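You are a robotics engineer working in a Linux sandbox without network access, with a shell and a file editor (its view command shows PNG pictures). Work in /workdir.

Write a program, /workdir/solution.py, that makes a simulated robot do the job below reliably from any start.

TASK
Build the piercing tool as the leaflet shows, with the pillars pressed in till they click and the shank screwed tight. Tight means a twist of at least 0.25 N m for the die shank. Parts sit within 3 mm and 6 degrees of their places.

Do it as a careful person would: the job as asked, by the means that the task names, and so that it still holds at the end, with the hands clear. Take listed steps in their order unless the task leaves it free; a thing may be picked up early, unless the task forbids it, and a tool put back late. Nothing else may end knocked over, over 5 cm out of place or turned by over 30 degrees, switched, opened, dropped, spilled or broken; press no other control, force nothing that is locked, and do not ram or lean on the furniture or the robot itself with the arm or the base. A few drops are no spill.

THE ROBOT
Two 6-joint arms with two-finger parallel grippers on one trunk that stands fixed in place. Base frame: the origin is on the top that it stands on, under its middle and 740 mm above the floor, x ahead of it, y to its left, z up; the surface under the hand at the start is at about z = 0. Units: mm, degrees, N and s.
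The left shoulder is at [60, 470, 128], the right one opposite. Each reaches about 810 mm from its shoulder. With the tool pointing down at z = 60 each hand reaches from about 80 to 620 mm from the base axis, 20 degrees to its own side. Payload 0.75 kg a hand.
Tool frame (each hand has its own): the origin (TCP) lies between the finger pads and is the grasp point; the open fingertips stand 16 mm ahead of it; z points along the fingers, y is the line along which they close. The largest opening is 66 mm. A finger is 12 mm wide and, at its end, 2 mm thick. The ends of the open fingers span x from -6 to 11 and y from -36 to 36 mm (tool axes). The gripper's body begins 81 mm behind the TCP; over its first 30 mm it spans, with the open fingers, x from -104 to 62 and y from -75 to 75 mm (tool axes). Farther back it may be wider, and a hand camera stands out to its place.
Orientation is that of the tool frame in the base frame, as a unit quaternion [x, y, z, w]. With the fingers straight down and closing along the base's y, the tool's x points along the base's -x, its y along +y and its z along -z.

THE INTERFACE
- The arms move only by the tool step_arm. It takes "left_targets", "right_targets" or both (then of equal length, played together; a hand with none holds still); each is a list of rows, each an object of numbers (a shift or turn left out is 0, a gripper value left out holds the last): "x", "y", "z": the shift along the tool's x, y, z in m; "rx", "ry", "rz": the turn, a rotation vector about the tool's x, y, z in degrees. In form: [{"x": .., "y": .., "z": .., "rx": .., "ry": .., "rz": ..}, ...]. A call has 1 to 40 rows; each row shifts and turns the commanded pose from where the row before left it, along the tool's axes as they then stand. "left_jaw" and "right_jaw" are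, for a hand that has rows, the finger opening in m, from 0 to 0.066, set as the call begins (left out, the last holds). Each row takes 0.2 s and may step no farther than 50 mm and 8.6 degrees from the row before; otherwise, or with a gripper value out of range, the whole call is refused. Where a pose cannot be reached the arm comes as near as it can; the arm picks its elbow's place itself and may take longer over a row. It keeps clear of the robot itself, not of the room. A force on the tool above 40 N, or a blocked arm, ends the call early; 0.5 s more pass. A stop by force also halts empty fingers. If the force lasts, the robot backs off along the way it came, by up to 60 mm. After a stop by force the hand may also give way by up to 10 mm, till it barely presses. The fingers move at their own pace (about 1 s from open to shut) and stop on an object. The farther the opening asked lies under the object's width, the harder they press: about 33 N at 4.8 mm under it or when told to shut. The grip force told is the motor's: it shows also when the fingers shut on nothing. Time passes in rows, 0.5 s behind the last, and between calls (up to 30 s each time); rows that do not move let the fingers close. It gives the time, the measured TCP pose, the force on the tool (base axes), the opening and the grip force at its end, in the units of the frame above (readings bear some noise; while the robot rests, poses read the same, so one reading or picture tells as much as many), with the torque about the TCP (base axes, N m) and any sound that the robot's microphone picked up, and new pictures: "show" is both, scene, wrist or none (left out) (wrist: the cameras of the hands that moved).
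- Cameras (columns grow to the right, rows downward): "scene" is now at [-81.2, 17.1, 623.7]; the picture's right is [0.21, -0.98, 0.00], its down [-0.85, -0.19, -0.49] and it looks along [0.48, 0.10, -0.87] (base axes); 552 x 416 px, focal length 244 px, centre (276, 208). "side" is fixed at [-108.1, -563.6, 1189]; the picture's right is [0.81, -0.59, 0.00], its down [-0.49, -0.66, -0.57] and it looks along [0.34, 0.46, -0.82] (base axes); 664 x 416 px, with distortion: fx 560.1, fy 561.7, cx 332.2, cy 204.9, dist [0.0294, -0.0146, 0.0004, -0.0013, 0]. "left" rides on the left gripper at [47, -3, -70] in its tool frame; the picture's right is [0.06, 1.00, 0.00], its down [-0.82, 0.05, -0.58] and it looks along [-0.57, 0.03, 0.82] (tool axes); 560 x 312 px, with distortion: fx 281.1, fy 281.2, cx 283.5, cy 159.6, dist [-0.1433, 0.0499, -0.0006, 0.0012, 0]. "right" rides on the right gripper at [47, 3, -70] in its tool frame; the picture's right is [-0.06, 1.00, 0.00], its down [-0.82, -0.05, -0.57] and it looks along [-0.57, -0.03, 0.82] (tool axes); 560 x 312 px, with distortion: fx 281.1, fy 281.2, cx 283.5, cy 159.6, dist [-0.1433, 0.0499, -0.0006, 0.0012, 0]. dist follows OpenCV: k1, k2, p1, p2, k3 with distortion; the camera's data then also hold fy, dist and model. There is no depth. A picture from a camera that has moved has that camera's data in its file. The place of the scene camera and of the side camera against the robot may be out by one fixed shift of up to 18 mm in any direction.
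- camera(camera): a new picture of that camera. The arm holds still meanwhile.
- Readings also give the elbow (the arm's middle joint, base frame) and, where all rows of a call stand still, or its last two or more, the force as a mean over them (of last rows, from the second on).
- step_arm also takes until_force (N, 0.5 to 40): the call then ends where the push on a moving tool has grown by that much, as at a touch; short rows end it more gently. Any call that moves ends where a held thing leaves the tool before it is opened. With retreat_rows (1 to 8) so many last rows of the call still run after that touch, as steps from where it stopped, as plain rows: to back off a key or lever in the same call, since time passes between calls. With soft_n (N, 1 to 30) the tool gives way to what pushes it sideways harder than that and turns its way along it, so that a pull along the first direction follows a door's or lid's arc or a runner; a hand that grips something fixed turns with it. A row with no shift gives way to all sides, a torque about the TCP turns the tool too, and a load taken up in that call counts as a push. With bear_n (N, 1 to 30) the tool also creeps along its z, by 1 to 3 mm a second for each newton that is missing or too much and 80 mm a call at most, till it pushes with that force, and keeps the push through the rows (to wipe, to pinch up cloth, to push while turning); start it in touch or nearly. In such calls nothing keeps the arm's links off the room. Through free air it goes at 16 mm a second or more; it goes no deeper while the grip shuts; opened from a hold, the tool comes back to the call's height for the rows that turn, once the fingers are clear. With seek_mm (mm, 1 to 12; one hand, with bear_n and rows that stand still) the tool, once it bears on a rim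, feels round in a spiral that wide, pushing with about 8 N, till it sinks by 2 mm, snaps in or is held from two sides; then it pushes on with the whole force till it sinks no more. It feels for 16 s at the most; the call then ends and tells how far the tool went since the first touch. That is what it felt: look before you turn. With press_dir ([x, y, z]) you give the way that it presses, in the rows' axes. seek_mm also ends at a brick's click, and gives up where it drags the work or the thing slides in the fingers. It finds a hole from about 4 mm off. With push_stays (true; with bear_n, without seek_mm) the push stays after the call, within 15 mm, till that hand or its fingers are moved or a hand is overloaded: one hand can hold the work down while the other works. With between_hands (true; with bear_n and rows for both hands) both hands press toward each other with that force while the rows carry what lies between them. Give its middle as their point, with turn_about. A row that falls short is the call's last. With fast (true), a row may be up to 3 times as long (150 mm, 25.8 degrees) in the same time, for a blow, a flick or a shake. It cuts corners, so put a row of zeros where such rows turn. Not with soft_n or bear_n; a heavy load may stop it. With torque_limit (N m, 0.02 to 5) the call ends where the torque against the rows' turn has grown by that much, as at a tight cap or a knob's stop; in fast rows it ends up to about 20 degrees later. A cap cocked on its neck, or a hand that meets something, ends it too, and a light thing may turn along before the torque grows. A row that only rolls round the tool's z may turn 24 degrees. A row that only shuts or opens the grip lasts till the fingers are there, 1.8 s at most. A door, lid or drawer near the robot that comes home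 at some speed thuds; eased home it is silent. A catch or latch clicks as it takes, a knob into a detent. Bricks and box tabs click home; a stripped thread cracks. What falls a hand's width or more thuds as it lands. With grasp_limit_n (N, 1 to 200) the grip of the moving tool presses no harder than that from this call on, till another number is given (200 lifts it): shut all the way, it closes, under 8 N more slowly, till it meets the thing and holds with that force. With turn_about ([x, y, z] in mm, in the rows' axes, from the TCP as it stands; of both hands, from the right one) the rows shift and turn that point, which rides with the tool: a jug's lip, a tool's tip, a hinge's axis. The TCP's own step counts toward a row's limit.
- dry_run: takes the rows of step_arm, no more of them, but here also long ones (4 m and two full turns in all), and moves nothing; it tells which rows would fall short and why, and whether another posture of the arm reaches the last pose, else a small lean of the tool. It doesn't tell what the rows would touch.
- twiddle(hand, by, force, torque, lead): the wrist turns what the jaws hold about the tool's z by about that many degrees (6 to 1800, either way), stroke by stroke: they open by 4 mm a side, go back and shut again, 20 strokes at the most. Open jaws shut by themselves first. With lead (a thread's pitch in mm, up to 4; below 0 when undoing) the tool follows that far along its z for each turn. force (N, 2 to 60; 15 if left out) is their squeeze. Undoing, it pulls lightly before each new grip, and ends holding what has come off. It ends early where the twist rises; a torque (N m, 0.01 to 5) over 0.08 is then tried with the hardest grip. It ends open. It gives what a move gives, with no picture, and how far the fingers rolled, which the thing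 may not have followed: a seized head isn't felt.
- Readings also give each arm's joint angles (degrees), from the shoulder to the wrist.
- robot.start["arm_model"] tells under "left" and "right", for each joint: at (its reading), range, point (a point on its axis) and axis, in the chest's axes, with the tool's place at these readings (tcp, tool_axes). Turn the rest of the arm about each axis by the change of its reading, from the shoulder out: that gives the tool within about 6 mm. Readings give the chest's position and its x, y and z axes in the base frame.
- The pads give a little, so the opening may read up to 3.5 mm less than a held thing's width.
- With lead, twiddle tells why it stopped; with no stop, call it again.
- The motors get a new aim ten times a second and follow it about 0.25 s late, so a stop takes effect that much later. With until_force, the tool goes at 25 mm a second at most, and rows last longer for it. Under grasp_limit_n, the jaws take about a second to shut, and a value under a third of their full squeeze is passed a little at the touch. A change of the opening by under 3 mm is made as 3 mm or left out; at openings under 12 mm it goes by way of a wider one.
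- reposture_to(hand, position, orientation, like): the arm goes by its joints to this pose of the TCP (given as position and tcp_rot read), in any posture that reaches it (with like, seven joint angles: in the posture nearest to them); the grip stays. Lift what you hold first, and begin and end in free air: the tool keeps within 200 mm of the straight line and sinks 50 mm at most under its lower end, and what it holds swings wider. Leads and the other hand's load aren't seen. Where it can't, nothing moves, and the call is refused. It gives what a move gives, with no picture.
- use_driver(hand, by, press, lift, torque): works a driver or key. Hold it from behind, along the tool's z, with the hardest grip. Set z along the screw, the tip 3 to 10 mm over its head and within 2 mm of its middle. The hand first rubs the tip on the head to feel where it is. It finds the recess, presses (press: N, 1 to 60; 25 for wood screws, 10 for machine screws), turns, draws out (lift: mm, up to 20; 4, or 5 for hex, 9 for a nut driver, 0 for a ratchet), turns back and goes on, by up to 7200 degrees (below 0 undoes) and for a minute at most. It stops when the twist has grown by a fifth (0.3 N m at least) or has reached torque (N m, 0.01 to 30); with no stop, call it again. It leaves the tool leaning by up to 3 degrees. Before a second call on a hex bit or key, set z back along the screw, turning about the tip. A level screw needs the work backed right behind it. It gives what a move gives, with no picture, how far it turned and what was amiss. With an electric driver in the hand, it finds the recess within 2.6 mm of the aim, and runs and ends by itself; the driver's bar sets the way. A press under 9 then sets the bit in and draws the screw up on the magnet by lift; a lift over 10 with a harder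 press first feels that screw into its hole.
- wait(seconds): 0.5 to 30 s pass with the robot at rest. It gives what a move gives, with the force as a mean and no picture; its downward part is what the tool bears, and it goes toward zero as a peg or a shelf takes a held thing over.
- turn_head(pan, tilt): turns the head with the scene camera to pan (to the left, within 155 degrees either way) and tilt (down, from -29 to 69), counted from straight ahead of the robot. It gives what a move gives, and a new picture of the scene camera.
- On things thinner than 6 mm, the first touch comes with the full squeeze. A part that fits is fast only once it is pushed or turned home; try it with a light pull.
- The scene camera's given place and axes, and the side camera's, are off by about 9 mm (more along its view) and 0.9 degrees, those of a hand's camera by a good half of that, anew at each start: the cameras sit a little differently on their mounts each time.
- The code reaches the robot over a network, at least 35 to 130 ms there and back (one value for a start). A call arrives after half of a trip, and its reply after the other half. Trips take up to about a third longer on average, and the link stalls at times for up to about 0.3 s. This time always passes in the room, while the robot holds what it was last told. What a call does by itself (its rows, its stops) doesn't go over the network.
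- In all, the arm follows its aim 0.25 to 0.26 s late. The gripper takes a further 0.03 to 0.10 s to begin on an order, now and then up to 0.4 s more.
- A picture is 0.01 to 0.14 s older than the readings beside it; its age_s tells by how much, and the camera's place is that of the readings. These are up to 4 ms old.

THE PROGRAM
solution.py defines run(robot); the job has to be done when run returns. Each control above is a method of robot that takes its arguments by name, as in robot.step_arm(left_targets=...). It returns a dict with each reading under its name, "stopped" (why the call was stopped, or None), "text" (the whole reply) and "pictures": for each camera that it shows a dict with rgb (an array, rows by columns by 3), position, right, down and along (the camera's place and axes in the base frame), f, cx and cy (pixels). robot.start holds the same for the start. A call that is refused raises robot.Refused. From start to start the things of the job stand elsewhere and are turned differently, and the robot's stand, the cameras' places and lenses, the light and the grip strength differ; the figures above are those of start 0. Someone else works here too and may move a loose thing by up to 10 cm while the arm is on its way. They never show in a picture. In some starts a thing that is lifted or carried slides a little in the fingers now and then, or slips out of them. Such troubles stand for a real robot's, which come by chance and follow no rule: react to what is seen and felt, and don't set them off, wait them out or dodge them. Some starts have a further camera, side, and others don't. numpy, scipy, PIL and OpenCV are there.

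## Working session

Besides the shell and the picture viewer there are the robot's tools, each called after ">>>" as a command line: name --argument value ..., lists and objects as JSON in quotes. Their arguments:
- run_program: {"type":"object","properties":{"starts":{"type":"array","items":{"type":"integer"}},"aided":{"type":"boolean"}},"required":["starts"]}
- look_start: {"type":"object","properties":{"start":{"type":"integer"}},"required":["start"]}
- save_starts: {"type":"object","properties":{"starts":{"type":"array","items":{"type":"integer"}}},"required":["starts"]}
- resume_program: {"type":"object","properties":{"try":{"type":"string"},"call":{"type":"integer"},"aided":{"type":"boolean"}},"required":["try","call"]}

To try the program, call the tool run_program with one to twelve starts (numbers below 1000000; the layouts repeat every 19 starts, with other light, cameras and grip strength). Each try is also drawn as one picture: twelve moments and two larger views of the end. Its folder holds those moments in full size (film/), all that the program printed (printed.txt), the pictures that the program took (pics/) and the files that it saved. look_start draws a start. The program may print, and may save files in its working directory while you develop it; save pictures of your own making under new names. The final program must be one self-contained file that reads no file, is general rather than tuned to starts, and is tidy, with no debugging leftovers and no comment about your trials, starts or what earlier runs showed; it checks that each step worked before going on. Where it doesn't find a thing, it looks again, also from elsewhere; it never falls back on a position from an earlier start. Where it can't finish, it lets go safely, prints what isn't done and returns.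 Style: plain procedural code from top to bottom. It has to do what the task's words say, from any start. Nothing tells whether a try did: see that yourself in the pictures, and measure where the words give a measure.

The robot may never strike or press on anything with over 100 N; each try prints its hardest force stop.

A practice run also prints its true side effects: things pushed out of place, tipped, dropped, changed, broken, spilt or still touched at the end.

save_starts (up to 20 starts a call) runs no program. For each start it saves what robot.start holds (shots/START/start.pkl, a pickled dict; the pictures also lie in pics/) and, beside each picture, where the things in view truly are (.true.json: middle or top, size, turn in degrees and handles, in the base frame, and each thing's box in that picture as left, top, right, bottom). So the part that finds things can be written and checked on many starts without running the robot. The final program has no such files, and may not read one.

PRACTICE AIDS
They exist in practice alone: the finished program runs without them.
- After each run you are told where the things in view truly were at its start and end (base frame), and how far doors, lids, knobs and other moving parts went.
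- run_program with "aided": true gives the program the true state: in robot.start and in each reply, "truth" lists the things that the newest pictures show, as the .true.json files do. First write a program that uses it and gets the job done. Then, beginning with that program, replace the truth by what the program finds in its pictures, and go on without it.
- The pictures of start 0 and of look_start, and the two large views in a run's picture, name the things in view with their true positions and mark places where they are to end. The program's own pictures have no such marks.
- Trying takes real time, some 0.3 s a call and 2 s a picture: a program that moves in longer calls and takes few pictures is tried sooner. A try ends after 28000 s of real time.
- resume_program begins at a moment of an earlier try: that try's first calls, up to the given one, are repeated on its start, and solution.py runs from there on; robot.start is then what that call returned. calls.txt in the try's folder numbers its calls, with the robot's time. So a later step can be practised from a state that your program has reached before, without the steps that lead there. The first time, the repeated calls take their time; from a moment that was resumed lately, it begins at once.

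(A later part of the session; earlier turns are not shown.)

View /workdir/v/m.png

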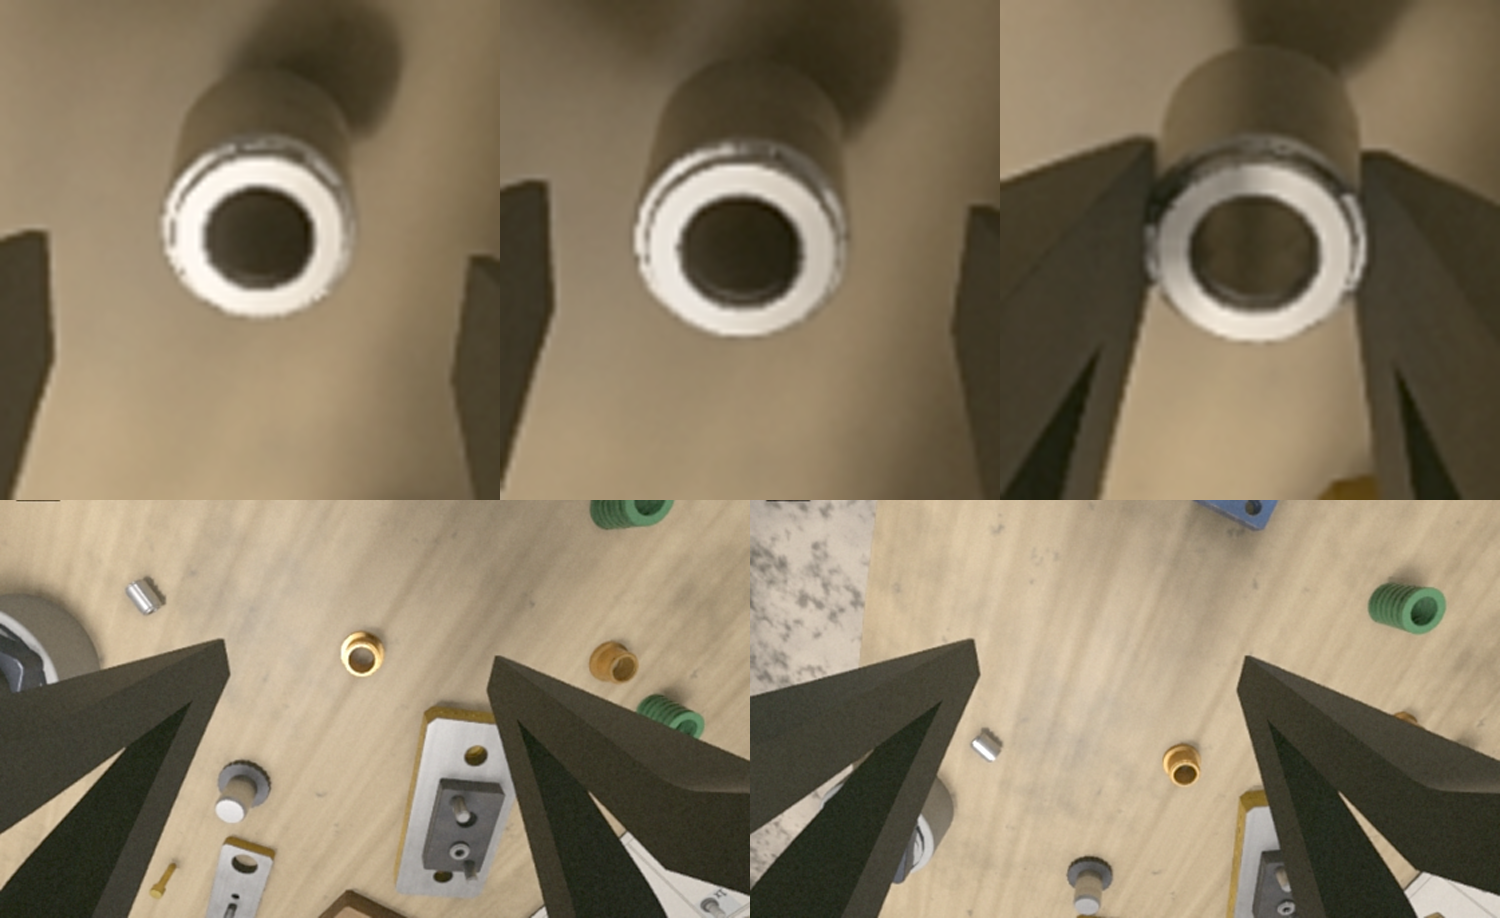

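```bash
cd /workdir; ls; wc -l src/*.py; cat src/a_base.py
```

```text
__pycache__
dev
pics
runs
shots
solution.py
src
src_bak1
start0
v
  362 src/a_base.py
  320 src/b_see.py
  198 src/c_move.py
  214 src/d_find.py
  201 src/d_plan.py
  338 src/e_hands.py
  219 src/f_job.py
   12 src/t1.py
   20 src/t2.py
   15 src/t3.py
    2 src/t4.py
  105 src/z_dbg.py
 2006 total
"""Builds the piercing tool with two soft, loosely calibrated arms.

Every hand picture is matched against edge models of the parts. One Kalman
filter turns these matches into the parts' poses and the arms' own errors.
Lengths are in mm and angles in degrees; poses are 4 x 4 matrices.
"""
import cv2
import numpy as np
from scipy import ndimage
from scipy.spatial.transform import Rotation

X, Y, Z = 0, 1, 2
BOTH = (1, -1)


class Record:
    """A plain bundle of named values."""

    def __init__(self, **values):
        self.__dict__.update(values)


class Trouble(Exception):
    """A step did not work out."""


world = Record()


# ---------------------------------------------------------------- poses

def shift(x=0.0, y=0.0, z=0.0):
    pose = np.zeros(np.broadcast(x, y, z).shape + (4, 4)) + np.eye(4)
    pose[..., X, 3], pose[..., Y, 3], pose[..., Z, 3] = x, y, z
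    return pose


def about(axis, degrees):
    angle = np.radians(degrees)
    i, j = (axis + 1) % 3, (axis + 2) % 3
    pose = np.zeros(np.shape(angle) + (4, 4)) + np.eye(4)
    pose[..., i, i] = pose[..., j, j] = np.cos(angle)
    pose[..., j, i], pose[..., i, j] = np.sin(angle), -np.sin(angle)
    return pose


def twist(step):
    """The pose for a shift followed by a rotation vector."""
    pose = shift(*step[:3])
    pose[:3, :3] = cv2.Rodrigues(np.radians(np.array(step[3:], float)))[0]
    return pose


def between(a, b):
    """The twist, in the axes of pose a, that leads to pose b."""
    pose = inverse(a) @ b
    return np.r_[pose[:3, 3], Rotation.from_matrix(pose[:3, :3]).as_rotvec(degrees=True)]


def inverse(pose):
    return np.linalg.inv(pose)


def carry(pose, points):
    return np.asarray(points) @ np.swapaxes(pose[..., :3, :3], -1, -2) + pose[..., None, :3, 3]


def adjoint(pose):
    """Restates a small twist of a frame in the axes in which `pose` gives it."""
    turn, place = pose[:3, :3], pose[:3, 3]
    lever = np.radians(np.cross(place, turn.T).T)
    return np.block([[turn, lever], [np.zeros((3, 3)), turn]])


def upright(pose):
    return shift(*pose[:3, 3]) @ about(Z, heading(pose))


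def length(vectors):
    return np.linalg.norm(vectors, axis=-1)


def heading(pose):
    return np.degrees(np.arctan2(pose[..., Y, X], pose[..., X, X]))


def lean(pose):
    return np.degrees(np.arccos(np.clip(pose[..., Z, Z], -1, 1)))


# ---------------------------------------------------------------- the parts

def slab(half_x, half_y, low, high, corner=0.0):
    return Record(round=False, half=np.array([half_x, half_y]),
                  low=low, high=high, corner=corner)


def rod(radius, low, high, top_bevel=0.0, foot_bevel=0.0):
    return Record(round=True, radius=radius, low=low, high=high,
                  top_bevel=top_bevel, foot_bevel=foot_bevel)


def pair(x, y, radius, z):
    return [(side * x, side * y, radius, z) for side in BOTH]


def kind(solids, holes, hue, width=0.0, tips=0.0, mass=0.0, swing=0, end=(0, 0)):
    """The fingers grip `width` and end `tips` above the foot.

    Where the part binds, it is freed by a twist by `swing` or by a push at either `end`.
    """
    return Record(solids=solids, holes=holes, hue=np.array(hue, np.float32), width=width, tips=tips,
                  mass=mass, swing=swing, end=np.array(end), height=max(solid.high for solid in solids),
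                  round=all(solid.round for solid in solids),
                  radius=max(s.radius if s.round else length(s.half) for s in solids))


# Hues are log(red / green) and log(blue / green), counted from the table's.
STEEL, DULL, WOOD, BLUE = (-0.11, 0.21), (-0.09, 0.17), (0.11, -0.09), (-0.33, 0.54)
GREEN, BRONZE, GOLD = (-0.4, -0.16), (0.2, -0.44), (0.11, -0.47)

KINDS = {
    'shoe': kind([slab(92, 42, 0, 24, 8)], pair(64, 0, 9.3, 24) + pair(32, 12, 5.3, 24), STEEL),
    'rack': kind([slab(68, 42, 0, 22, 4)],
                 [(x, side * 23, radius, 22) for side in BOTH
                  for x, radius in ((0, 6.0), (48, 10.0), (-48, 4.7))], WOOD),
    'dowel': kind([rod(5, 0, 50, 1.2, 1.2)], [], DULL, 10, 29, 0.03, 45),
    'block': kind([slab(42, 25, 0, 16, 3)], pair(15, 0, 8.4, 16) + pair(32, 12, 5.5, 16),
                  STEEL, 50, 3, 0.45, end=(30, -8)),
    'button': kind([rod(8, 0, 22, 1.3, 1.3)], [(0, 0, 4.3, 22)], DULL, 16, 15.5, 0.03, 45),
    'bridge': kind([slab(42, 25, 8, 16.5, 3)],
                   pair(15, 0, 4.6, 16.5) + pair(32, 12, 5.4, 16.5), BLUE, 50, 3, 0.25, end=(30, -8)),
    'pillar': kind([rod(9, 0, 100, 2.9, 1.5)], [], DULL, 18, 42, 0.2, 15),
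    'spring': kind([rod(15.2, 0, 40)], [(0, 0, 9.5, 40)], GREEN, 30, 16, 0.04, 15),
    'bush': kind([rod(16, 0, 4.2), rod(12.3, 4.2, 23, 1.2)], [(0, 0, 9.4, 23)], BRONZE, 25, 7, 0.05, 15),
    'plate': kind([slab(83, 25, 0, 12, 5), rod(5, 12, 34, 1)],
                  pair(64, 0, 13.1, 12) + pair(15, 0, 4.45, 12), STEEL, 50, 2, 0.5, end=(38, 0)),
    'punch': kind([rod(3.9, 0, 30), rod(6.4, 30, 38)], [], GOLD, 13, 31, 0.02, 15),
    'shank': kind([rod(22.5, 0, 8), rod(13, 8, 42, 2)], [], STEEL, 45, 1.5, 0.2),
}
PARTS = (['shoe', 'rack', 'plate', 'block', 'bridge', 'shank']
         + 2 * ['spring'] + 2 * ['bush'] + 2 * ['button'] + 2 * ['punch'] + 2 * ['pillar'] + 2 * ['dowel'])


# ---------------------------------------------------------------- the arms

UPPER_ARM, FOREARM, HAND = 305.85, 300.0, 199.7
GRIP_POINT = np.array([3.5, 0, 11])
LOWEST = np.array([-170, -85, 15, -100, 15, -168])
HIGHEST = np.array([170, 78, 150, 100, 120, 168])
STIFFNESS = np.array([43, 265, 227, 10.4, 37, 10.4])   # N m per radian

# An arm's errors: joint zeros, mounting, tool, a part that varies from place
# to place, sag under its own weight, and the lengths of its two long links.
ZERO, BASE, TOOL, LOCAL, FLEX, LINK = (slice(*ends) for ends in (
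    (0, 6), (6, 12), (12, 18), (18, 24), (24, 27), (27, 29)))
ARM_DOUBT = np.array([1.2, 1.2, 1.2, 3, 1.5, 1.5] + [4] * 3 + [0.5] * 3 + [0.8] * 3 + [0.3] * 3
                     + [0.6] * 3 + [0.15, 0.15, 0.4] + [0.6, 2, 2] + [2, 2])


def forward(angles, links=(0, 0)):
    """The hand's pose from the shoulder. Elbow angles count from straight."""
    waist, shoulder, elbow, roll, pitch, spin = np.moveaxis(angles, -1, 0)
    return (about(Z, waist) @ about(Y, shoulder) @ shift(z=UPPER_ARM + links[0])
            @ about(Y, elbow) @ shift(z=FOREARM + links[1])
            @ about(Z, roll) @ about(Y, pitch) @ about(Z, spin) @ shift(z=HAND))


def backward(pose, links=(0, 0)):
    """Joint angles for a pose from the shoulder; too far off, the elbow is straight."""
    upper, fore = UPPER_ARM + links[0], FOREARM + links[1]
    x, y, z = np.moveaxis(pose[..., :3, 3] - HAND * pose[..., :3, Z], -1, 0)
    elbow = np.arccos(np.clip((x * x + y * y + z * z - upper ** 2 - fore ** 2)
                              / (2 * upper * fore), -1, 1))
    shoulder = (np.arctan2(np.hypot(x, y), z)
                - np.arctan2(fore * np.sin(elbow), upper + fore * np.cos(elbow)))
    waist = np.arctan2(y, x)
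    wrist = about(Y, -np.degrees(shoulder + elbow)) @ about(Z, -np.degrees(waist)) @ pose
    return np.degrees(np.stack([waist, shoulder, elbow,
                                np.arctan2(wrist[..., Y, Z], wrist[..., X, Z]),
                                np.arccos(np.clip(wrist[..., Z, Z], -1, 1)),
                                np.arctan2(wrist[..., Z, Y], -wrist[..., Z, X])], -1))


def weights(angles, load=0.0):
    """The weight of the arm and its load as a moment on each joint, in kg m."""
    _, shoulder, elbow, roll, pitch, _ = np.radians(np.moveaxis(angles, -1, 0))
    fore = shoulder + elbow
    hand = (0.072 + 0.21 * load) * (np.sin(fore) * np.cos(pitch)
                                    + np.cos(fore) * np.sin(pitch) * np.cos(roll))
    on_elbow = (0.375 + 0.3 * load) * np.sin(fore) + hand
    on_shoulder = (0.667 + 0.306 * load) * np.sin(shoulder) + on_elbow
    none = 0 * hand
    return np.stack([none, on_shoulder, on_elbow, none, hand, none], -1)


def sag(errors, angles, load):
    flex = np.zeros(6)
    flex[[1, 2, 4]] = errors[FLEX]
    return errors[ZERO] + flex * weights(angles, load)


def hand_pose(arm, angles=None, errors=None):
    """Where the hand truly is at these readings of the motors."""
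    angles = arm.angles if angles is None else angles
    errors = arm.errors if errors is None else errors
    true = angles
    for _ in range(3):
        true = angles + sag(errors, true, arm.load)
    return (arm.shoulder @ twist(errors[BASE]) @ forward(true, errors[LINK])
            @ twist(errors[TOOL] + errors[LOCAL]))


def angles_for(arm, poses):
    """The readings of the motors at which the hand truly has these poses."""
    errors = arm.errors
    true = backward(inverse(arm.shoulder @ twist(errors[BASE])) @ poses
                    @ inverse(twist(errors[TOOL] + errors[LOCAL])), errors[LINK])
    return true - sag(errors, true, arm.load)


def within_reach(angles, spare=0.0):
    return ((angles > LOWEST + spare) & (angles < HIGHEST - spare)).all(-1)


# ---------------------------------------------------------------- the filter

def set_up(robot):
    world.robot = robot
    world.random = np.random.default_rng(0)
    world.arms, world.parts, world.sounds, world.room = [], [], [], None
    world.failures = (Trouble, robot.Refused)
    size = len(ARM_DOUBT)
    for number, name in enumerate(('left', 'right')):
        world.arms.append(Record(
            name=name, side=BOTH[number], shoulder=shift(60, 470 * BOTH[number], 128),
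            slot=np.arange(size) + number * size, errors=np.zeros(size), last_look=None,
            table_hue=None, held=None, load=0.0, play=np.zeros((6, 2)),
            play_doubt=np.tile(np.diag([0.06, 0.01]), (6, 1, 1))))
    for number, name in enumerate(PARTS):
        world.parts.append(Record(
            name=name, kind=KINDS[name], slot=np.arange(6) + 2 * size + 6 * number,
            pose=None, on=None, place=None, fit=None, misses=0, last_seen=None))
    world.shoe, world.rack = world.parts[:2]
    world.doubt = np.diag(np.r_[ARM_DOUBT, ARM_DOUBT, np.ones(6 * len(PARTS))] ** 2)
    for name, x in (('dowel', 0), ('pillar', 48)):
        for part, side in zip(named(name), BOTH):
            put(part, world.rack, shift(x, side * 23, 6), [0.6, 0.6, 0.2, 1, 1, 0.1])
    take_in(robot.start)
    for arm in world.arms:
        reading = arm.shoulder @ forward(arm.angles)
        arm.camera = inverse(reading) @ camera_pose(robot.start['pictures'][arm.name])


def take_in(reply):
    world.reply = reply
    world.sounds += reply.get('heard', '').replace(',', ' ').split()
    for arm in world.arms:
        pose = shift(*reply[arm.name + '_position'])
        pose[:3, :3] = Rotation.from_quat(reply[arm.name + '_tcp_rot']).as_matrix()
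        arm.angles = backward(inverse(arm.shoulder) @ pose)
        arm.opening = reply[arm.name + '_grip_width']
        arm.force = np.array(reply.get(arm.name + '_mean force', reply[arm.name + '_wrist_force']))
        arm.torque = np.array(reply[arm.name + '_moment'])


def pose_of(thing):
    """The pose of a part or a hand in the base frame; None stands for the table."""
    if thing is None:
        return np.eye(4)
    return hand_pose(thing) if thing in world.arms else pose_of(thing.on) @ thing.pose


def slope_of(thing):
    """How the filter's state moves a part or a hand, as a twist in its own axes."""
    slope = np.zeros((6, len(world.doubt)))
    if thing in world.arms:
        pose = hand_pose(thing)
        for index, step in zip(thing.slot, 0.01 * np.eye(len(thing.slot))):
            slope[:, index] = between(pose, hand_pose(thing, errors=thing.errors + step)) / 0.01
    elif thing is not None:
        slope = adjoint(inverse(thing.pose)) @ slope_of(thing.on)
        slope[:, thing.slot] += np.eye(6)
    return slope


def is_known(thing):
    return thing not in world.parts or thing.pose is not None and is_known(thing.on)


def placed_parts():
    return [part for part in world.parts if is_known(part)]


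def named(name):
    return [part for part in world.parts if part.name == name]


def on_tool(thing):
    return thing is world.shoe or thing in world.parts and on_tool(thing.on)


def put(part, on, pose, doubt):
    """Forgets what was known of a part and gives it a new pose on its carrier."""
    part.on, part.pose, part.misses = on, pose, 0
    world.doubt[part.slot] = world.doubt[:, part.slot] = 0
    loosen(part, doubt)


def loosen(part, doubt):
    world.doubt[part.slot, part.slot] += np.square(doubt)


def lay(part, pose, doubt):
    """Notes that a part stands upright on the table."""
    put(part, None, shift(*pose[:2, 3]) @ about(Z, heading(pose)),
        [doubt, doubt, 0.05, 0.03, 0.03, 0.1 if part.kind.round else doubt])


def slip_spread(part, pivot, slide):
    """The covariance of a held part that turns between the pads and slides down along them."""
    turns = (adjoint(inverse(part.pose) @ shift(*GRIP_POINT))
             * [slide / 4, 0.05, slide / 4, pivot / 6, pivot, pivot / 6])
    return turns @ turns.T + np.diag([0, 0, slide ** 2, 0, 0, 0])


def may_have_slipped(part, pivot, slide):
    world.doubt[np.ix_(part.slot, part.slot)] += slip_spread(part, pivot, slide)


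def hand_over(part, carrier):
    """From now on the part moves with another carrier; it stays where it is."""
    pose = inverse(pose_of(carrier)) @ pose_of(part)
    change = np.eye(len(world.doubt))
    change[part.slot] = slope_of(part) - adjoint(inverse(pose)) @ slope_of(carrier)
    world.doubt = change @ world.doubt @ change.T
    part.on, part.pose = carrier, pose


def learn(slope, before, found, after):
    """Takes in that a twist with covariance `before` was `found` with covariance `after`."""
    gain = np.linalg.solve(before, slope @ world.doubt).T
    step = gain @ found
    world.doubt -= gain @ (before - after) @ gain.T
    world.doubt = (world.doubt + world.doubt.T) / 2
    for arm in world.arms:
        arm.errors = arm.errors + step[arm.slot]
    for part in placed_parts():
        part.pose = part.pose @ twist(step[part.slot])


def forget_local_error(arm):
    """An arm's local error fades with the way that it has gone."""
    if arm.last_look is not None:
        way = length((arm.angles - arm.last_look) / [25, 25, 40, 50, 50, 90])
        keep, slot = np.exp(-way), arm.slot[LOCAL]
        arm.errors[LOCAL] *= keep
        world.doubt[slot] *= keep
        world.doubt[:, slot] *= keep
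        world.doubt[slot, slot] += (1 - keep ** 2) * ARM_DOUBT[LOCAL] ** 2
    arm.last_look = arm.angles
```

```bash
cd /workdir; cat src/b_see.py src/c_move.py
```

```text
# ---------------------------------------------------------------- edges in pictures

def camera_pose(picture):
    pose = shift(*picture['position'])
    axes = np.array([picture['right'], picture['down'], picture['along']]).T
    pose[:3, :3] = Rotation.from_matrix(axes).as_matrix()
    return pose


def make_view(picture):
    image = cv2.GaussianBlur(picture['rgb'].astype(np.float32), (0, 0), 0.6) + 12
    return Record(image=image, free=np.ones(image.shape[:2], np.uint8), ridges=None,
                  focus=np.array([picture['f'], picture.get('fy', picture['f'])]),
                  centre=np.array([picture['cx'], picture['cy']]),
                  lens=np.array(picture.get('dist', np.zeros(5))))


def project(view, points):
    """Pixels of points that are given in the camera's axes."""
    depth = np.maximum(points[..., Z], 5)
    x, y = points[..., X] / depth, points[..., Y] / depth
    k1, k2, p1, p2, _ = view.lens
    r = np.minimum(x * x + y * y, 3)
    bend = 1 + r * (k1 + k2 * r)
    return np.stack([x * bend + 2 * p1 * x * y + p2 * (r + 2 * x * x),
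                     y * bend + 2 * p2 * x * y + p1 * (r + 2 * y * y)], -1) * view.focus + view.centre


def sample(image, pixels):
    pixels = pixels.astype(np.float32)
    return cv2.remap(image, pixels[..., 0], pixels[..., 1], cv2.INTER_LINEAR,
                     borderMode=cv2.BORDER_REPLICATE)


def in_sight(view, pixels):
    size = np.array(view.free.shape[::-1])
    at = np.clip(pixels, 0, size - 1).round().astype(int)
    return ((pixels > 3) & (pixels < size - 4)).all(-1) & (view.free[at[..., 1], at[..., 0]] > 0)


def ring(x, y, radius, z, count=24):
    """Points of an edge, each with its direction."""
    angle = (np.arange(count) + 0.5) * 2 * np.pi / count
    cos, sin, none = np.cos(angle), np.sin(angle), np.zeros(count)
    return np.c_[x + radius * cos, y + radius * sin, z + none, -sin, cos, none]


def line(a, b):
    a, way = np.array(a, float), np.subtract(b, a)
    count = int(np.clip(2 * np.sqrt(length(way)), 4, 22))
    steps = (np.arange(count)[:, None] + 0.5) / count
    return np.c_[a + steps * way, np.tile(way / length(way), (count, 1))]


def edges_of(shape, eye):
    """The edges of a part, and its outline as seen from `eye`."""
    edges = [ring(*hole) for hole in shape.holes]
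    for solid in shape.solids:
        if solid.round:
            top, foot = solid.high - solid.top_bevel, solid.low + solid.foot_bevel
            edges += [ring(0, 0, solid.radius, top), ring(0, 0, solid.radius, foot)]
            if solid.top_bevel:
                edges.append(ring(0, 0, solid.radius - solid.top_bevel, solid.high))
            spread = np.arccos(min(1, solid.radius / length(eye[:2])))
            for side in BOTH:
                angle = np.arctan2(eye[Y], eye[X]) + side * spread
                x, y = solid.radius * np.cos(angle), solid.radius * np.sin(angle)
                edges.append(line((x, y, foot), (x, y, top)))
        else:
            (x, y), corner = solid.half, solid.corner
            for z in (solid.low, solid.high):
                for side in BOTH:
                    edges += [line((corner - x, side * y, z), (x - corner, side * y, z)),
                              line((side * x, corner - y, z), (side * x, y - corner, z))]
    return np.vstack(edges)


def hidden_by(shape, points, eye, grow):
    """Whether the part lies between the eye and each point (both in its axes)."""
    rays = eye - points
    rays[abs(rays) < 1e-9] = 1e-9
    hidden = np.zeros(len(points), bool)
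    for solid in shape.solids:
        if solid.round:
            bounds = [(Z, solid.low + 0.8 * solid.foot_bevel, solid.high - 0.8 * solid.top_bevel)]
        else:
            bounds = [(Z, solid.low, solid.high)] + [(a, -solid.half[a], solid.half[a]) for a in (X, Y)]
        enter, leave = 0.0, 1.0
        for axis, low, high in bounds:
            ends = (np.array([[low - grow], [high + grow]]) - points[:, axis]) / rays[:, axis]
            enter, leave = np.maximum(enter, ends.min(0)), np.minimum(leave, ends.max(0))
        hit = enter < leave
        if solid.round:
            at, way = points[:, :2], rays[:, :2]
            nearest = np.clip(-(at * way).sum(1) / (way * way).sum(1), enter, leave)
            hit &= length(at + nearest[:, None] * way) < solid.radius + grow
        hidden |= hit
    return hidden


def visible_edges(view, shape, pose, others):
    """Edge points that the camera sees. Poses are in the camera's axes."""
    eye = inverse(pose)[:3, 3]
    edges = edges_of(shape, eye)
    edges = edges[~hidden_by(shape, edges[:, :3], eye, -0.25)]
    points = carry(pose, edges[:, :3])
    seen = (points[:, Z] > 20) & in_sight(view, project(view, points))
    for other, other_pose in others:
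        if seen.any():
            into = inverse(other_pose)
            seen[seen] = ~hidden_by(other, carry(into, points[seen]), into[:3, 3], -0.1)
    return edges[seen]


def in_picture(view, edges, pose):
    """Pixels and normals of edge points, and how a twist of the pose moves them."""
    points = edges[:, :3]
    nudges = ([points, points + 0.01 * edges[:, 3:]] + [points + 0.01 * axis for axis in np.eye(3)]
              + [points + np.radians(0.01) * np.cross(axis, points) for axis in np.eye(3)])
    pixels = project(view, carry(pose, np.array(nudges)))
    moves = (pixels[1:] - pixels[0]) / 0.01
    normals = moves[0][:, ::-1] * [1, -1] / (length(moves[0])[:, None] + 1e-9)
    return pixels[0], normals, moves[1:]


def contrast(change):
    """The strength of a change in colour; a change of hue counts more than one of light."""
    grey = change.mean(-1)
    return np.sqrt(grey ** 2 + 6 * np.square(change - grey[..., None]).mean(-1))


def nearest_edges(view, pixels, normals, blur):
    """How far along each normal the picture has an edge, and how clear it is."""
    reach = np.ceil(2.5 * blur) + 1
    steps = np.arange(-reach, reach + 0.1, 0.5)
    colours = sample(view.image, pixels[:, None] + steps[:, None] * normals[:, None])
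    middle = len(steps) // 2
    light = colours[:, middle - 4:middle + 5].mean(1)[:, None]
    ridge = contrast((colours[:, 2:] - colours[:, :-2]) / light)
    before, here, after, steps = ridge[:, :-2], ridge[:, 1:-1], ridge[:, 2:], steps[2:-2]
    score = ((here >= after) & (here > before)) * np.minimum(here, 0.12)
    score = score * np.exp(-0.5 * (steps / (1.3 * blur)) ** 2)
    best = np.arange(len(pixels)), score.argmax(1)
    bend = np.minimum(before[best] - 2 * here[best] + after[best], -1e-9)
    offsets = steps[best[1]] + 0.25 * np.clip((before[best] - after[best]) / bend, -1, 1)
    return offsets, (score[best] > 0) * np.clip((here[best] - 0.012) / 0.06, 0, 1)


def ridges_of(view):
    """Maps of edge strength, one for each of eight directions."""
    if view.ridges is None:
        light = np.log(view.image)
        across, down = (cv2.Sobel(light, cv2.CV_32F, *order) / 8 for order in ((1, 0), (0, 1)))
        maps = [contrast(across * np.float32(np.cos(a)) + down * np.float32(np.sin(a)))
                for a in np.arange(8) * np.pi / 8]
        view.ridges = np.array([cv2.GaussianBlur(np.minimum(m, 0.07) / 0.07 * view.free, (0, 0), 1.0)
                                for m in maps])
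    return view.ridges


def rough_fit(view, edges, pose, doubt):
    """The best of a narrowing cloud of twists drawn from the covariance `doubt`."""
    pixels, normals, moves = in_picture(view, edges, pose)
    ridges = ridges_of(view)
    way = np.round(np.arctan2(normals[:, 1], normals[:, 0]) * 8 / np.pi).astype(int) % 8
    root = np.linalg.cholesky(doubt)
    cloud = np.zeros((1, 6))
    for spread, count in ((1.3, 2400), (0.35, 40), (0.12, 30), (0.04, 20)):
        cloud = np.repeat(cloud, count, 0)
        cloud += spread * world.random.standard_normal(cloud.shape)
        at = pixels + np.tensordot(cloud @ root.T, moves, 1)
        at = np.clip(at, 0, np.array(view.free.shape[::-1]) - 1).round().astype(int)
        score = ridges[way, at[..., 1], at[..., 0]].mean(1) - 0.003 * np.square(cloud).sum(1)
        cloud = cloud[np.argsort(-score)[:20]]
    return root @ cloud[0]


def fine_fit(view, edges, pose, doubt, step, blurs):
    """Pulls the edges onto the picture's: the twist, its covariance and the share that fit."""
    prior = np.linalg.inv(doubt)
    for blur in blurs:
        pixels, normals, moves = in_picture(view, edges, pose @ twist(step))
        offsets, clear = nearest_edges(view, pixels, normals, blur)
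        slope = (moves * normals).sum(-1).T
        change = np.zeros(6)
        for _ in range(4):
            miss = offsets - slope @ change
            weight = clear / (1 + (miss / (0.6 * blur)) ** 2) ** 2 / (0.9 * blur) ** 2
            known = slope.T @ (weight[:, None] * slope) + prior
            change = np.linalg.solve(known, slope.T @ (weight * offsets) - prior @ step)
        step = step + change
    return step, np.linalg.inv(known), float(np.mean(clear * (abs(miss) < 0.9)))


def fit_part(view, shape, pose, doubt, others):
    """Finds a part near its expected pose in the camera's axes; None if too little shows."""
    edges = visible_edges(view, shape, pose, others)
    if len(edges) < 16:
        return None
    moves = in_picture(view, edges, pose)[2]
    spread = np.sqrt(np.einsum('inp,ij,jnp->', moves, doubt, moves) / len(edges) / 2)
    step, blurs = np.zeros(6), (2, 1.5, 1, 1)
    if spread > 1.5:
        step = rough_fit(view, edges, pose, doubt)
        step = fine_fit(view, edges, pose, doubt, step, (3, 2, 1.5) if spread > 6 else (1.5,))[0]
        edges, blurs = visible_edges(view, shape, pose @ twist(step), others), (1.5, 1, 1)
        if len(edges) < 16:
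            return None
    step, after, share = fine_fit(view, edges, pose, doubt, step, blurs)
    return Record(step=step, after=after, share=share, count=len(edges), spread=spread,
                  surprise=np.sqrt(step @ np.linalg.solve(doubt, step)))


# ---------------------------------------------------------------- the hand cameras

# Corners of a finger, from its inner face: tip, far edge and outer edge.
TIP_NEAR, TIP_FAR, TIP_OUTER = (8.4, 0, 14.8), (-1.4, 0, 14.8), (8.4, 2.3, 14.8)
FAR_EDGE, OUTER_EDGE = (-14.25, 3.55, -21.2), (14.8, 15.2, -16.2)
MISSES = 3
FIT_NOISE = np.diag(np.square([0.12, 0.12, 0.2, 0.12, 0.12, 0.06]))


def on_finger(points, side, opening):
    return (np.array(points, float) + [0, opening / 2, 0]) * [1, side, 1]


def find_fingers(arm, picture):
    """Finds the camera's true place on the hand from the fingers' dark outline."""
    view = make_view(picture)
    outline = ((TIP_NEAR, TIP_FAR), (TIP_FAR, FAR_EDGE), (OUTER_EDGE, TIP_OUTER))
    edges = np.vstack([line(*on_finger(ends, side, arm.opening)[::-side])
                       for side in BOTH for ends in outline])
    pose = inverse(arm.camera)
    normals = in_picture(view, edges, pose)[1]
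    trials = np.mgrid[-12:12.1, -12:12.1, -24:24.1:1.5].reshape(3, -1).T
    pixels = project(view, carry(pose, edges[:, :3]) + trials[:, None])
    light = cv2.GaussianBlur(np.log(view.image.mean(2)), (0, 0), 2)
    rise = sample(light, pixels + 1.5 * normals) - sample(light, pixels - 1.5 * normals)
    pose = shift(*trials[np.clip(rise, -0.1, 0.5).mean(1).argmax()]) @ pose
    doubt = np.diag(np.square([5, 5, 5, 0.3, 0.3, 0.3]))
    return inverse(pose @ twist(fine_fit(view, edges, pose, doubt, np.zeros(6), (3, 2, 1.5, 1, 1))[0]))


def hand_view(arm, picture):
    """A hand camera's view, with the fingers masked out."""
    view = make_view(picture)
    outline = [(-23, 6, -45), FAR_EDGE, TIP_FAR, TIP_NEAR, TIP_OUTER, OUTER_EDGE,
               (14.8, 45, -16.2), (14.8, 110, -16.2), (-70, 160, -45), (-70, 6, -65)]
    for side in BOTH:
        pixels = project(view, carry(inverse(arm.camera), on_finger(outline, side, arm.opening)))
        cv2.fillPoly(view.free, [pixels.round().astype(np.int32)], 0)
    view.free = cv2.erode(view.free, np.ones((5, 5), np.uint8))
    return view


def support(view, shape, pose, others):
    """The share of a part's edges that show at all, and are not better put down to the others."""
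    taken = np.zeros_like(view.free)
    for other, other_pose in others:
        edges = visible_edges(view, other, other_pose, [])
        ends = project(view, carry(other_pose, edges[:, None, :3] + [[-1.5], [1.5]] * edges[:, None, 3:]))
        cv2.polylines(taken, list(ends.round().astype(np.int32)), False, 1, 3)
    pixels, normals, _ = in_picture(view, visible_edges(view, shape, pose, others), pose)
    offsets, clear = nearest_edges(view, pixels, normals, 1)
    columns, rows = pixels.round().astype(int).T
    return np.minimum(np.minimum(4 * clear, 1) * np.exp(-0.8 * offsets ** 2), 1 - 0.6 * taken[rows, columns]).mean()


def slipped_fit(view, part, pose, doubt, others):
    """A fit of the held part that allows for a slip, if it is plainly better than the one without."""
    wide = fit_part(view, part.kind, pose, doubt + slip_spread(part, 7, 3), others)
    if is_good(wide) and part.fit is not None and wide.share > part.fit.share:
        gain = np.subtract(*(support(view, part.kind, pose @ twist(fit.step), others) for fit in (wide, part.fit)))
        if gain > 0.03 and gain + wide.share - part.fit.share > 0.2:
            return wide
    return None


def match(arm, view, parts):
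    """Matches those of the parts that should be in view, and notes for each how well it fits."""
    hand_slope = None
    for part in sorted(parts, key=lambda p: (p is arm.held, -p.kind.radius)):
        into = inverse(hand_pose(arm) @ arm.camera)
        pose, part.fit = into @ pose_of(part), None
        if len(visible_edges(view, part.kind, pose, [])) < 16:
            continue
        hand_slope = slope_of(arm) if hand_slope is None else hand_slope
        others = [(other.kind, into @ pose_of(other)) for other in placed_parts() if other is not part]
        slope = slope_of(part) - adjoint(inverse(arm.camera @ pose)) @ hand_slope
        doubt = slope @ world.doubt @ slope.T + FIT_NOISE
        part.fit = fit_part(view, part.kind, pose, doubt, others)
        wide = part is arm.held and slipped_fit(view, part, pose, doubt, others)
        if wide:
            may_have_slipped(part, 7, 3)
            part.fit, doubt = wide, doubt + slip_spread(part, 7, 3)
        if is_good(part.fit):
            learn(slope, doubt, part.fit.step, part.fit.after)


def study(arm, view):
    forget_local_error(arm)
    match(arm, view, placed_parts())
    for part in placed_parts():
        if is_good(part.fit):
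            part.misses = 0
        elif part.fit is not None and length(pose_of(part)[:3, 3] - hand_pose(arm)[:3, 3]) < 250:
            part.misses += part.fit.share < 0.3


def is_good(fit):
    return fit is not None and fit.share > 0.42 and fit.surprise < 6


def look(arm):
    send(arm, [arm.aim], show='wrist')
    view = hand_view(arm, world.reply['pictures'][arm.name])
    study(arm, view)
    return view


# ---------------------------------------------------------------- moving an arm

ROW_KEYS = ('x', 'y', 'z', 'rx', 'ry', 'rz')


def compliance(angles):
    """How many degrees each joint gives for each newton on the TCP, by base axis."""
    places = forward(np.vstack([angles, angles + 0.01 * np.eye(6)]))[:, :3, 3]
    levers = np.degrees(places[1:] - places[0]) / 0.01 / 1000
    return np.degrees(levers / STIFFNESS[:, None])


def dead_band(arm, angles):
    """A joint rests while its aim leads it by `middle` plus or minus `half`."""
    middle = (arm.play[:, 0] - weights(angles) * [0, 1.3, 1.3, 0, 2.0, 0]
              + compliance(angles)[:, Z] * 9.81 * arm.load)
    half = (arm.play[:, 1] + [0.26, 0.3, 0.3, 0.12, 0.08, 0.3]
            + abs(weights(angles, arm.load)) * [0, 0.55, 0, 0, 0, 0])
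    return middle, np.maximum(half, 0.03)


def learn_dead_band(arm, miss, sides, way):
    """Corrects the dead band of each joint that slid by what it fell short of its goal."""
    drift = np.diag([0.015 + 0.1 * way, 0.004 + 0.01 * way]) ** 2
    for joint, scatter in enumerate([0.06, 0.09, 0.15, 0.18, 0.2, 0.2]):
        doubt = arm.play_doubt[joint] + drift
        if abs(sides[joint]) == 1:
            slope = np.array([1, sides[joint]])
            gain = doubt @ slope / (slope @ doubt @ slope + scatter ** 2)
            arm.play[joint] += gain * np.clip(miss[joint], -0.8, 0.8)
            doubt = doubt - np.outer(gain, slope @ doubt)
        arm.play_doubt[joint] = doubt


def take_aim(arm):
    """Gives the arm a known aim that holds it where it is."""
    arm.aim, arm.pushing = arm.angles + dead_band(arm, arm.angles)[0], 0
    pose = arm.shoulder @ forward(arm.aim)
    take_in(world.robot.reposture_to(
        hand=arm.name, position=pose[:3, 3].tolist(), like=list(world.reply[arm.name + '_joint angles']),
        orientation=Rotation.from_matrix(pose[:3, :3]).as_quat().tolist()))


def send(arm, aims, jaw=None, **options):
    """Plays joint aims as rows. Returns False if the robot stopped short."""
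    rows, last = [], arm.aim
    for aim in aims:
        step = between(forward(last), forward(aim))
        count = int(max(length(step[:3]) / 42, length(step[3:]) / 7.8)) + 1
        poses = forward(np.linspace(last, aim, count + 1))
        rows += [dict(zip(ROW_KEYS, (between(a, b) / [1000, 1000, 1000, 1, 1, 1]).tolist()))
                 for a, b in zip(poses, poses[1:])]
        last = aim
    if jaw is not None:
        options[arm.name + '_jaw'] = float(np.clip(jaw, 0, 66)) / 1000
    for first in range(0, len(rows), 40):
        take_in(world.robot.step_arm(**{arm.name + '_targets': rows[first:first + 40]}, **options))
        if world.reply['stopped'] or any('out of reach' in key for key in world.reply):
            take_aim(arm)
            return False
    arm.aim = last
    return True


def drive(arm, path, jaw=None, rest=1, push=None, shake=0.0, **options):
    """Leads the joints through a path of readings, ahead of their friction.

    `push` is a downward force to build up; with it the hand is taken to be in touch.
    `shake` swings the wrist's aim round by so many degrees, which frees a part that binds.
    """
    middle, half = dead_band(arm, arm.angles)
    sides = np.clip((arm.aim - arm.angles - middle - arm.pushing) / half, -1, 1)
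    start, last, aims = arm.angles, arm.angles, []
    for row, angles in enumerate(path, 1):
        middle, half = dead_band(arm, angles)
        arm.pushing = -compliance(angles)[:, Z] * (push or 0) * min(1, 3 * row / len(path))
        sides = np.clip(sides + (angles - last) / [0.03, 0.06, 0.05, 0.1, 0.1, 0.15], -1, 1)
        leads = np.clip(sides + 2 * arm.pushing / half, -1, 1)
        swing = shake * min(1, row / 2, (len(path) - row) / 3) * np.exp(1.3j * row)
        aims.append(angles + middle + half * leads + arm.pushing + [0, 0, 0, 1.2 * swing.real, swing.imag, 0])
        last = angles
    done = send(arm, aims + aims[-1:] * rest, jaw, **options)
    if done and push is None:
        learn_dead_band(arm, last - arm.angles, sides, min(1, length(last - start) / 20))
    return done


def relax(arm, jaw=None, rows=2, **options):
    """Takes all strain off the joints, so that the hand stays where it is."""
    arm.pushing = 0
    send(arm, [arm.angles + dead_band(arm, arm.angles)[0]] * rows, jaw, **options)


def eased(count):
    """Shares of a way that begin and end slowly."""
    share = np.arange(1, count + 1) / count
    return share * share * (3 - 2 * share)


def glide(arm, goal, pace=12.0, rows=2, **options):
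    """Moves the hand, or the foot of what it holds, along a line by about `pace` mm a row."""
    centre = np.eye(4) if arm.held is None else arm.held.pose
    start = hand_pose(arm) @ centre
    way = between(start, goal @ centre)
    count = int(max(length(way[:3]) / pace, length(way[3:]) / 4.5)) + rows
    path = angles_for(arm, np.array([start @ twist(way * share) for share in eased(count)]) @ inverse(centre))
    if not within_reach(path[-1], -4):
        raise Trouble(f'the {arm.name} hand cannot reach')
    return drive(arm, path, **options)


def lenient(arm, goal, point):
    """The goal for `point` on the hand, without turns too small for the wrist to make."""
    turn = between(goal, hand_pose(arm))[3:]
    return goal @ shift(*point) @ twist(np.r_[0, 0, 0, np.clip(turn, -0.3, 0.3)]) @ shift(*-point)


def settle(arm, goal, point, within, tries=4):
    """Corrects the hand till `point` on it is level with its goal or right above it."""
    for _ in range(tries):
        miss = (carry(goal, [point]) - carry(hand_pose(arm), [point]))[0]
        if length(miss * [1, 1, within / 2]) < within and length(between(goal, hand_pose(arm))[3:]) < 1:
            return
        glide(arm, lenient(arm, goal, point), pace=3)


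def raised(arm, pose, height):
    """Joint angles with the hand at least that high, drawn in if it has to be."""
    pose = shift(z=max(0, height - pose[Z, 3])) @ pose
    wrist = pose[:3, 3] - HAND * pose[:3, Z] - arm.shoulder[:3, 3]
    reach = np.sqrt(max(588 ** 2 - wrist[Z] ** 2, 1))
    if height and length(wrist[:2]) > reach:
        pose = shift(*wrist[:2] * (reach / length(wrist[:2]) - 1)) @ pose
    return angles_for(arm, pose)


def true_poses(arm, angles):
    return hand_pose(arm, np.asarray(angles))


def route(arm, goal, opening):
    """The lowest way through joint space that keeps clear of everything."""
    start, end = hand_pose(arm), angles_for(arm, goal)
    things = obstacles()
    points, pads = hand_points(arm, opening)
    ends = np.array([start, goal])
    tight = np.minimum(clearance(ends, points, pads, things), 3) - 1.5
    best = None
    near = int(length(goal[:2, 3] - start[:2, 3]) < 60)
    for height in near * (0, 70) + (100, 130, 160, 190, 220, 260, 300):
        corners = [arm.angles] + [raised(arm, pose, height) for pose in ends if pose[Z, 3] < height - 5] + [end]
        if not within_reach(np.array(corners[1:]), -4).all():
            continue
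        path = np.vstack([np.linspace(a, b, 3 + int(abs(b - a).max() / 1.5))
                          for a, b in zip(corners, corners[1:])])
        poses = true_poses(arm, path)
        gone = np.r_[0, np.cumsum(length(np.diff(carry(poses, [(0, 0, 0), (60, 0, 0)]), axis=0)).max(1))]
        wanted = np.minimum(np.minimum(tight[0] + 0.3 * gone, tight[1] + 0.3 * (gone[-1] - gone)), 20)
        spare = (clearance(poses, points, pads, things) - wanted).min()
        if best is None or spare > best[0]:
            best = spare, corners
        if spare >= 0:
            break
    if best is None or best[0] < -12:
        raise Trouble(f'the {arm.name} hand has no free way')
    return best[1]


def travel(arm, goal, jaw=None):
    """Takes the hand to a pose through free air."""
    corners = route(arm, goal, max(arm.opening, jaw or 0))
    path = []
    for a, b in zip(corners, corners[1:]):
        way = between(*true_poses(arm, [a, b]))
        count = int(max(length(way[:3]) / 24, abs(b - a)[:5].max() / 4, abs(b - a)[5] / 5, length(way[3:]) / 5))
        path += [a + share * (b - a) for share in eased(count + 3)]
    if not drive(arm, path, jaw, rest=3):
        raise Trouble(f'the {arm.name} arm was stopped on its way')


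def over(arm, x, y, z, tilt=0.0, turn=0.0):
    """A hand pose that faces away from the shoulder, the fingers tilted outward."""
    facing = np.degrees(np.arctan2(y - arm.shoulder[Y, 3], x - arm.shoulder[X, 3]))
    return shift(x, y, z) @ about(Z, facing + turn) @ about(Y, 180 - tilt)


def park(arm):
    goal = over(arm, 320, 430 * arm.side, 260)
    if length(goal[:3, 3] - hand_pose(arm)[:3, 3]) > 30:
        travel(arm, goal)


def make_room(arm):
    for other in world.arms:
        if other is not arm:
            park(other)
```

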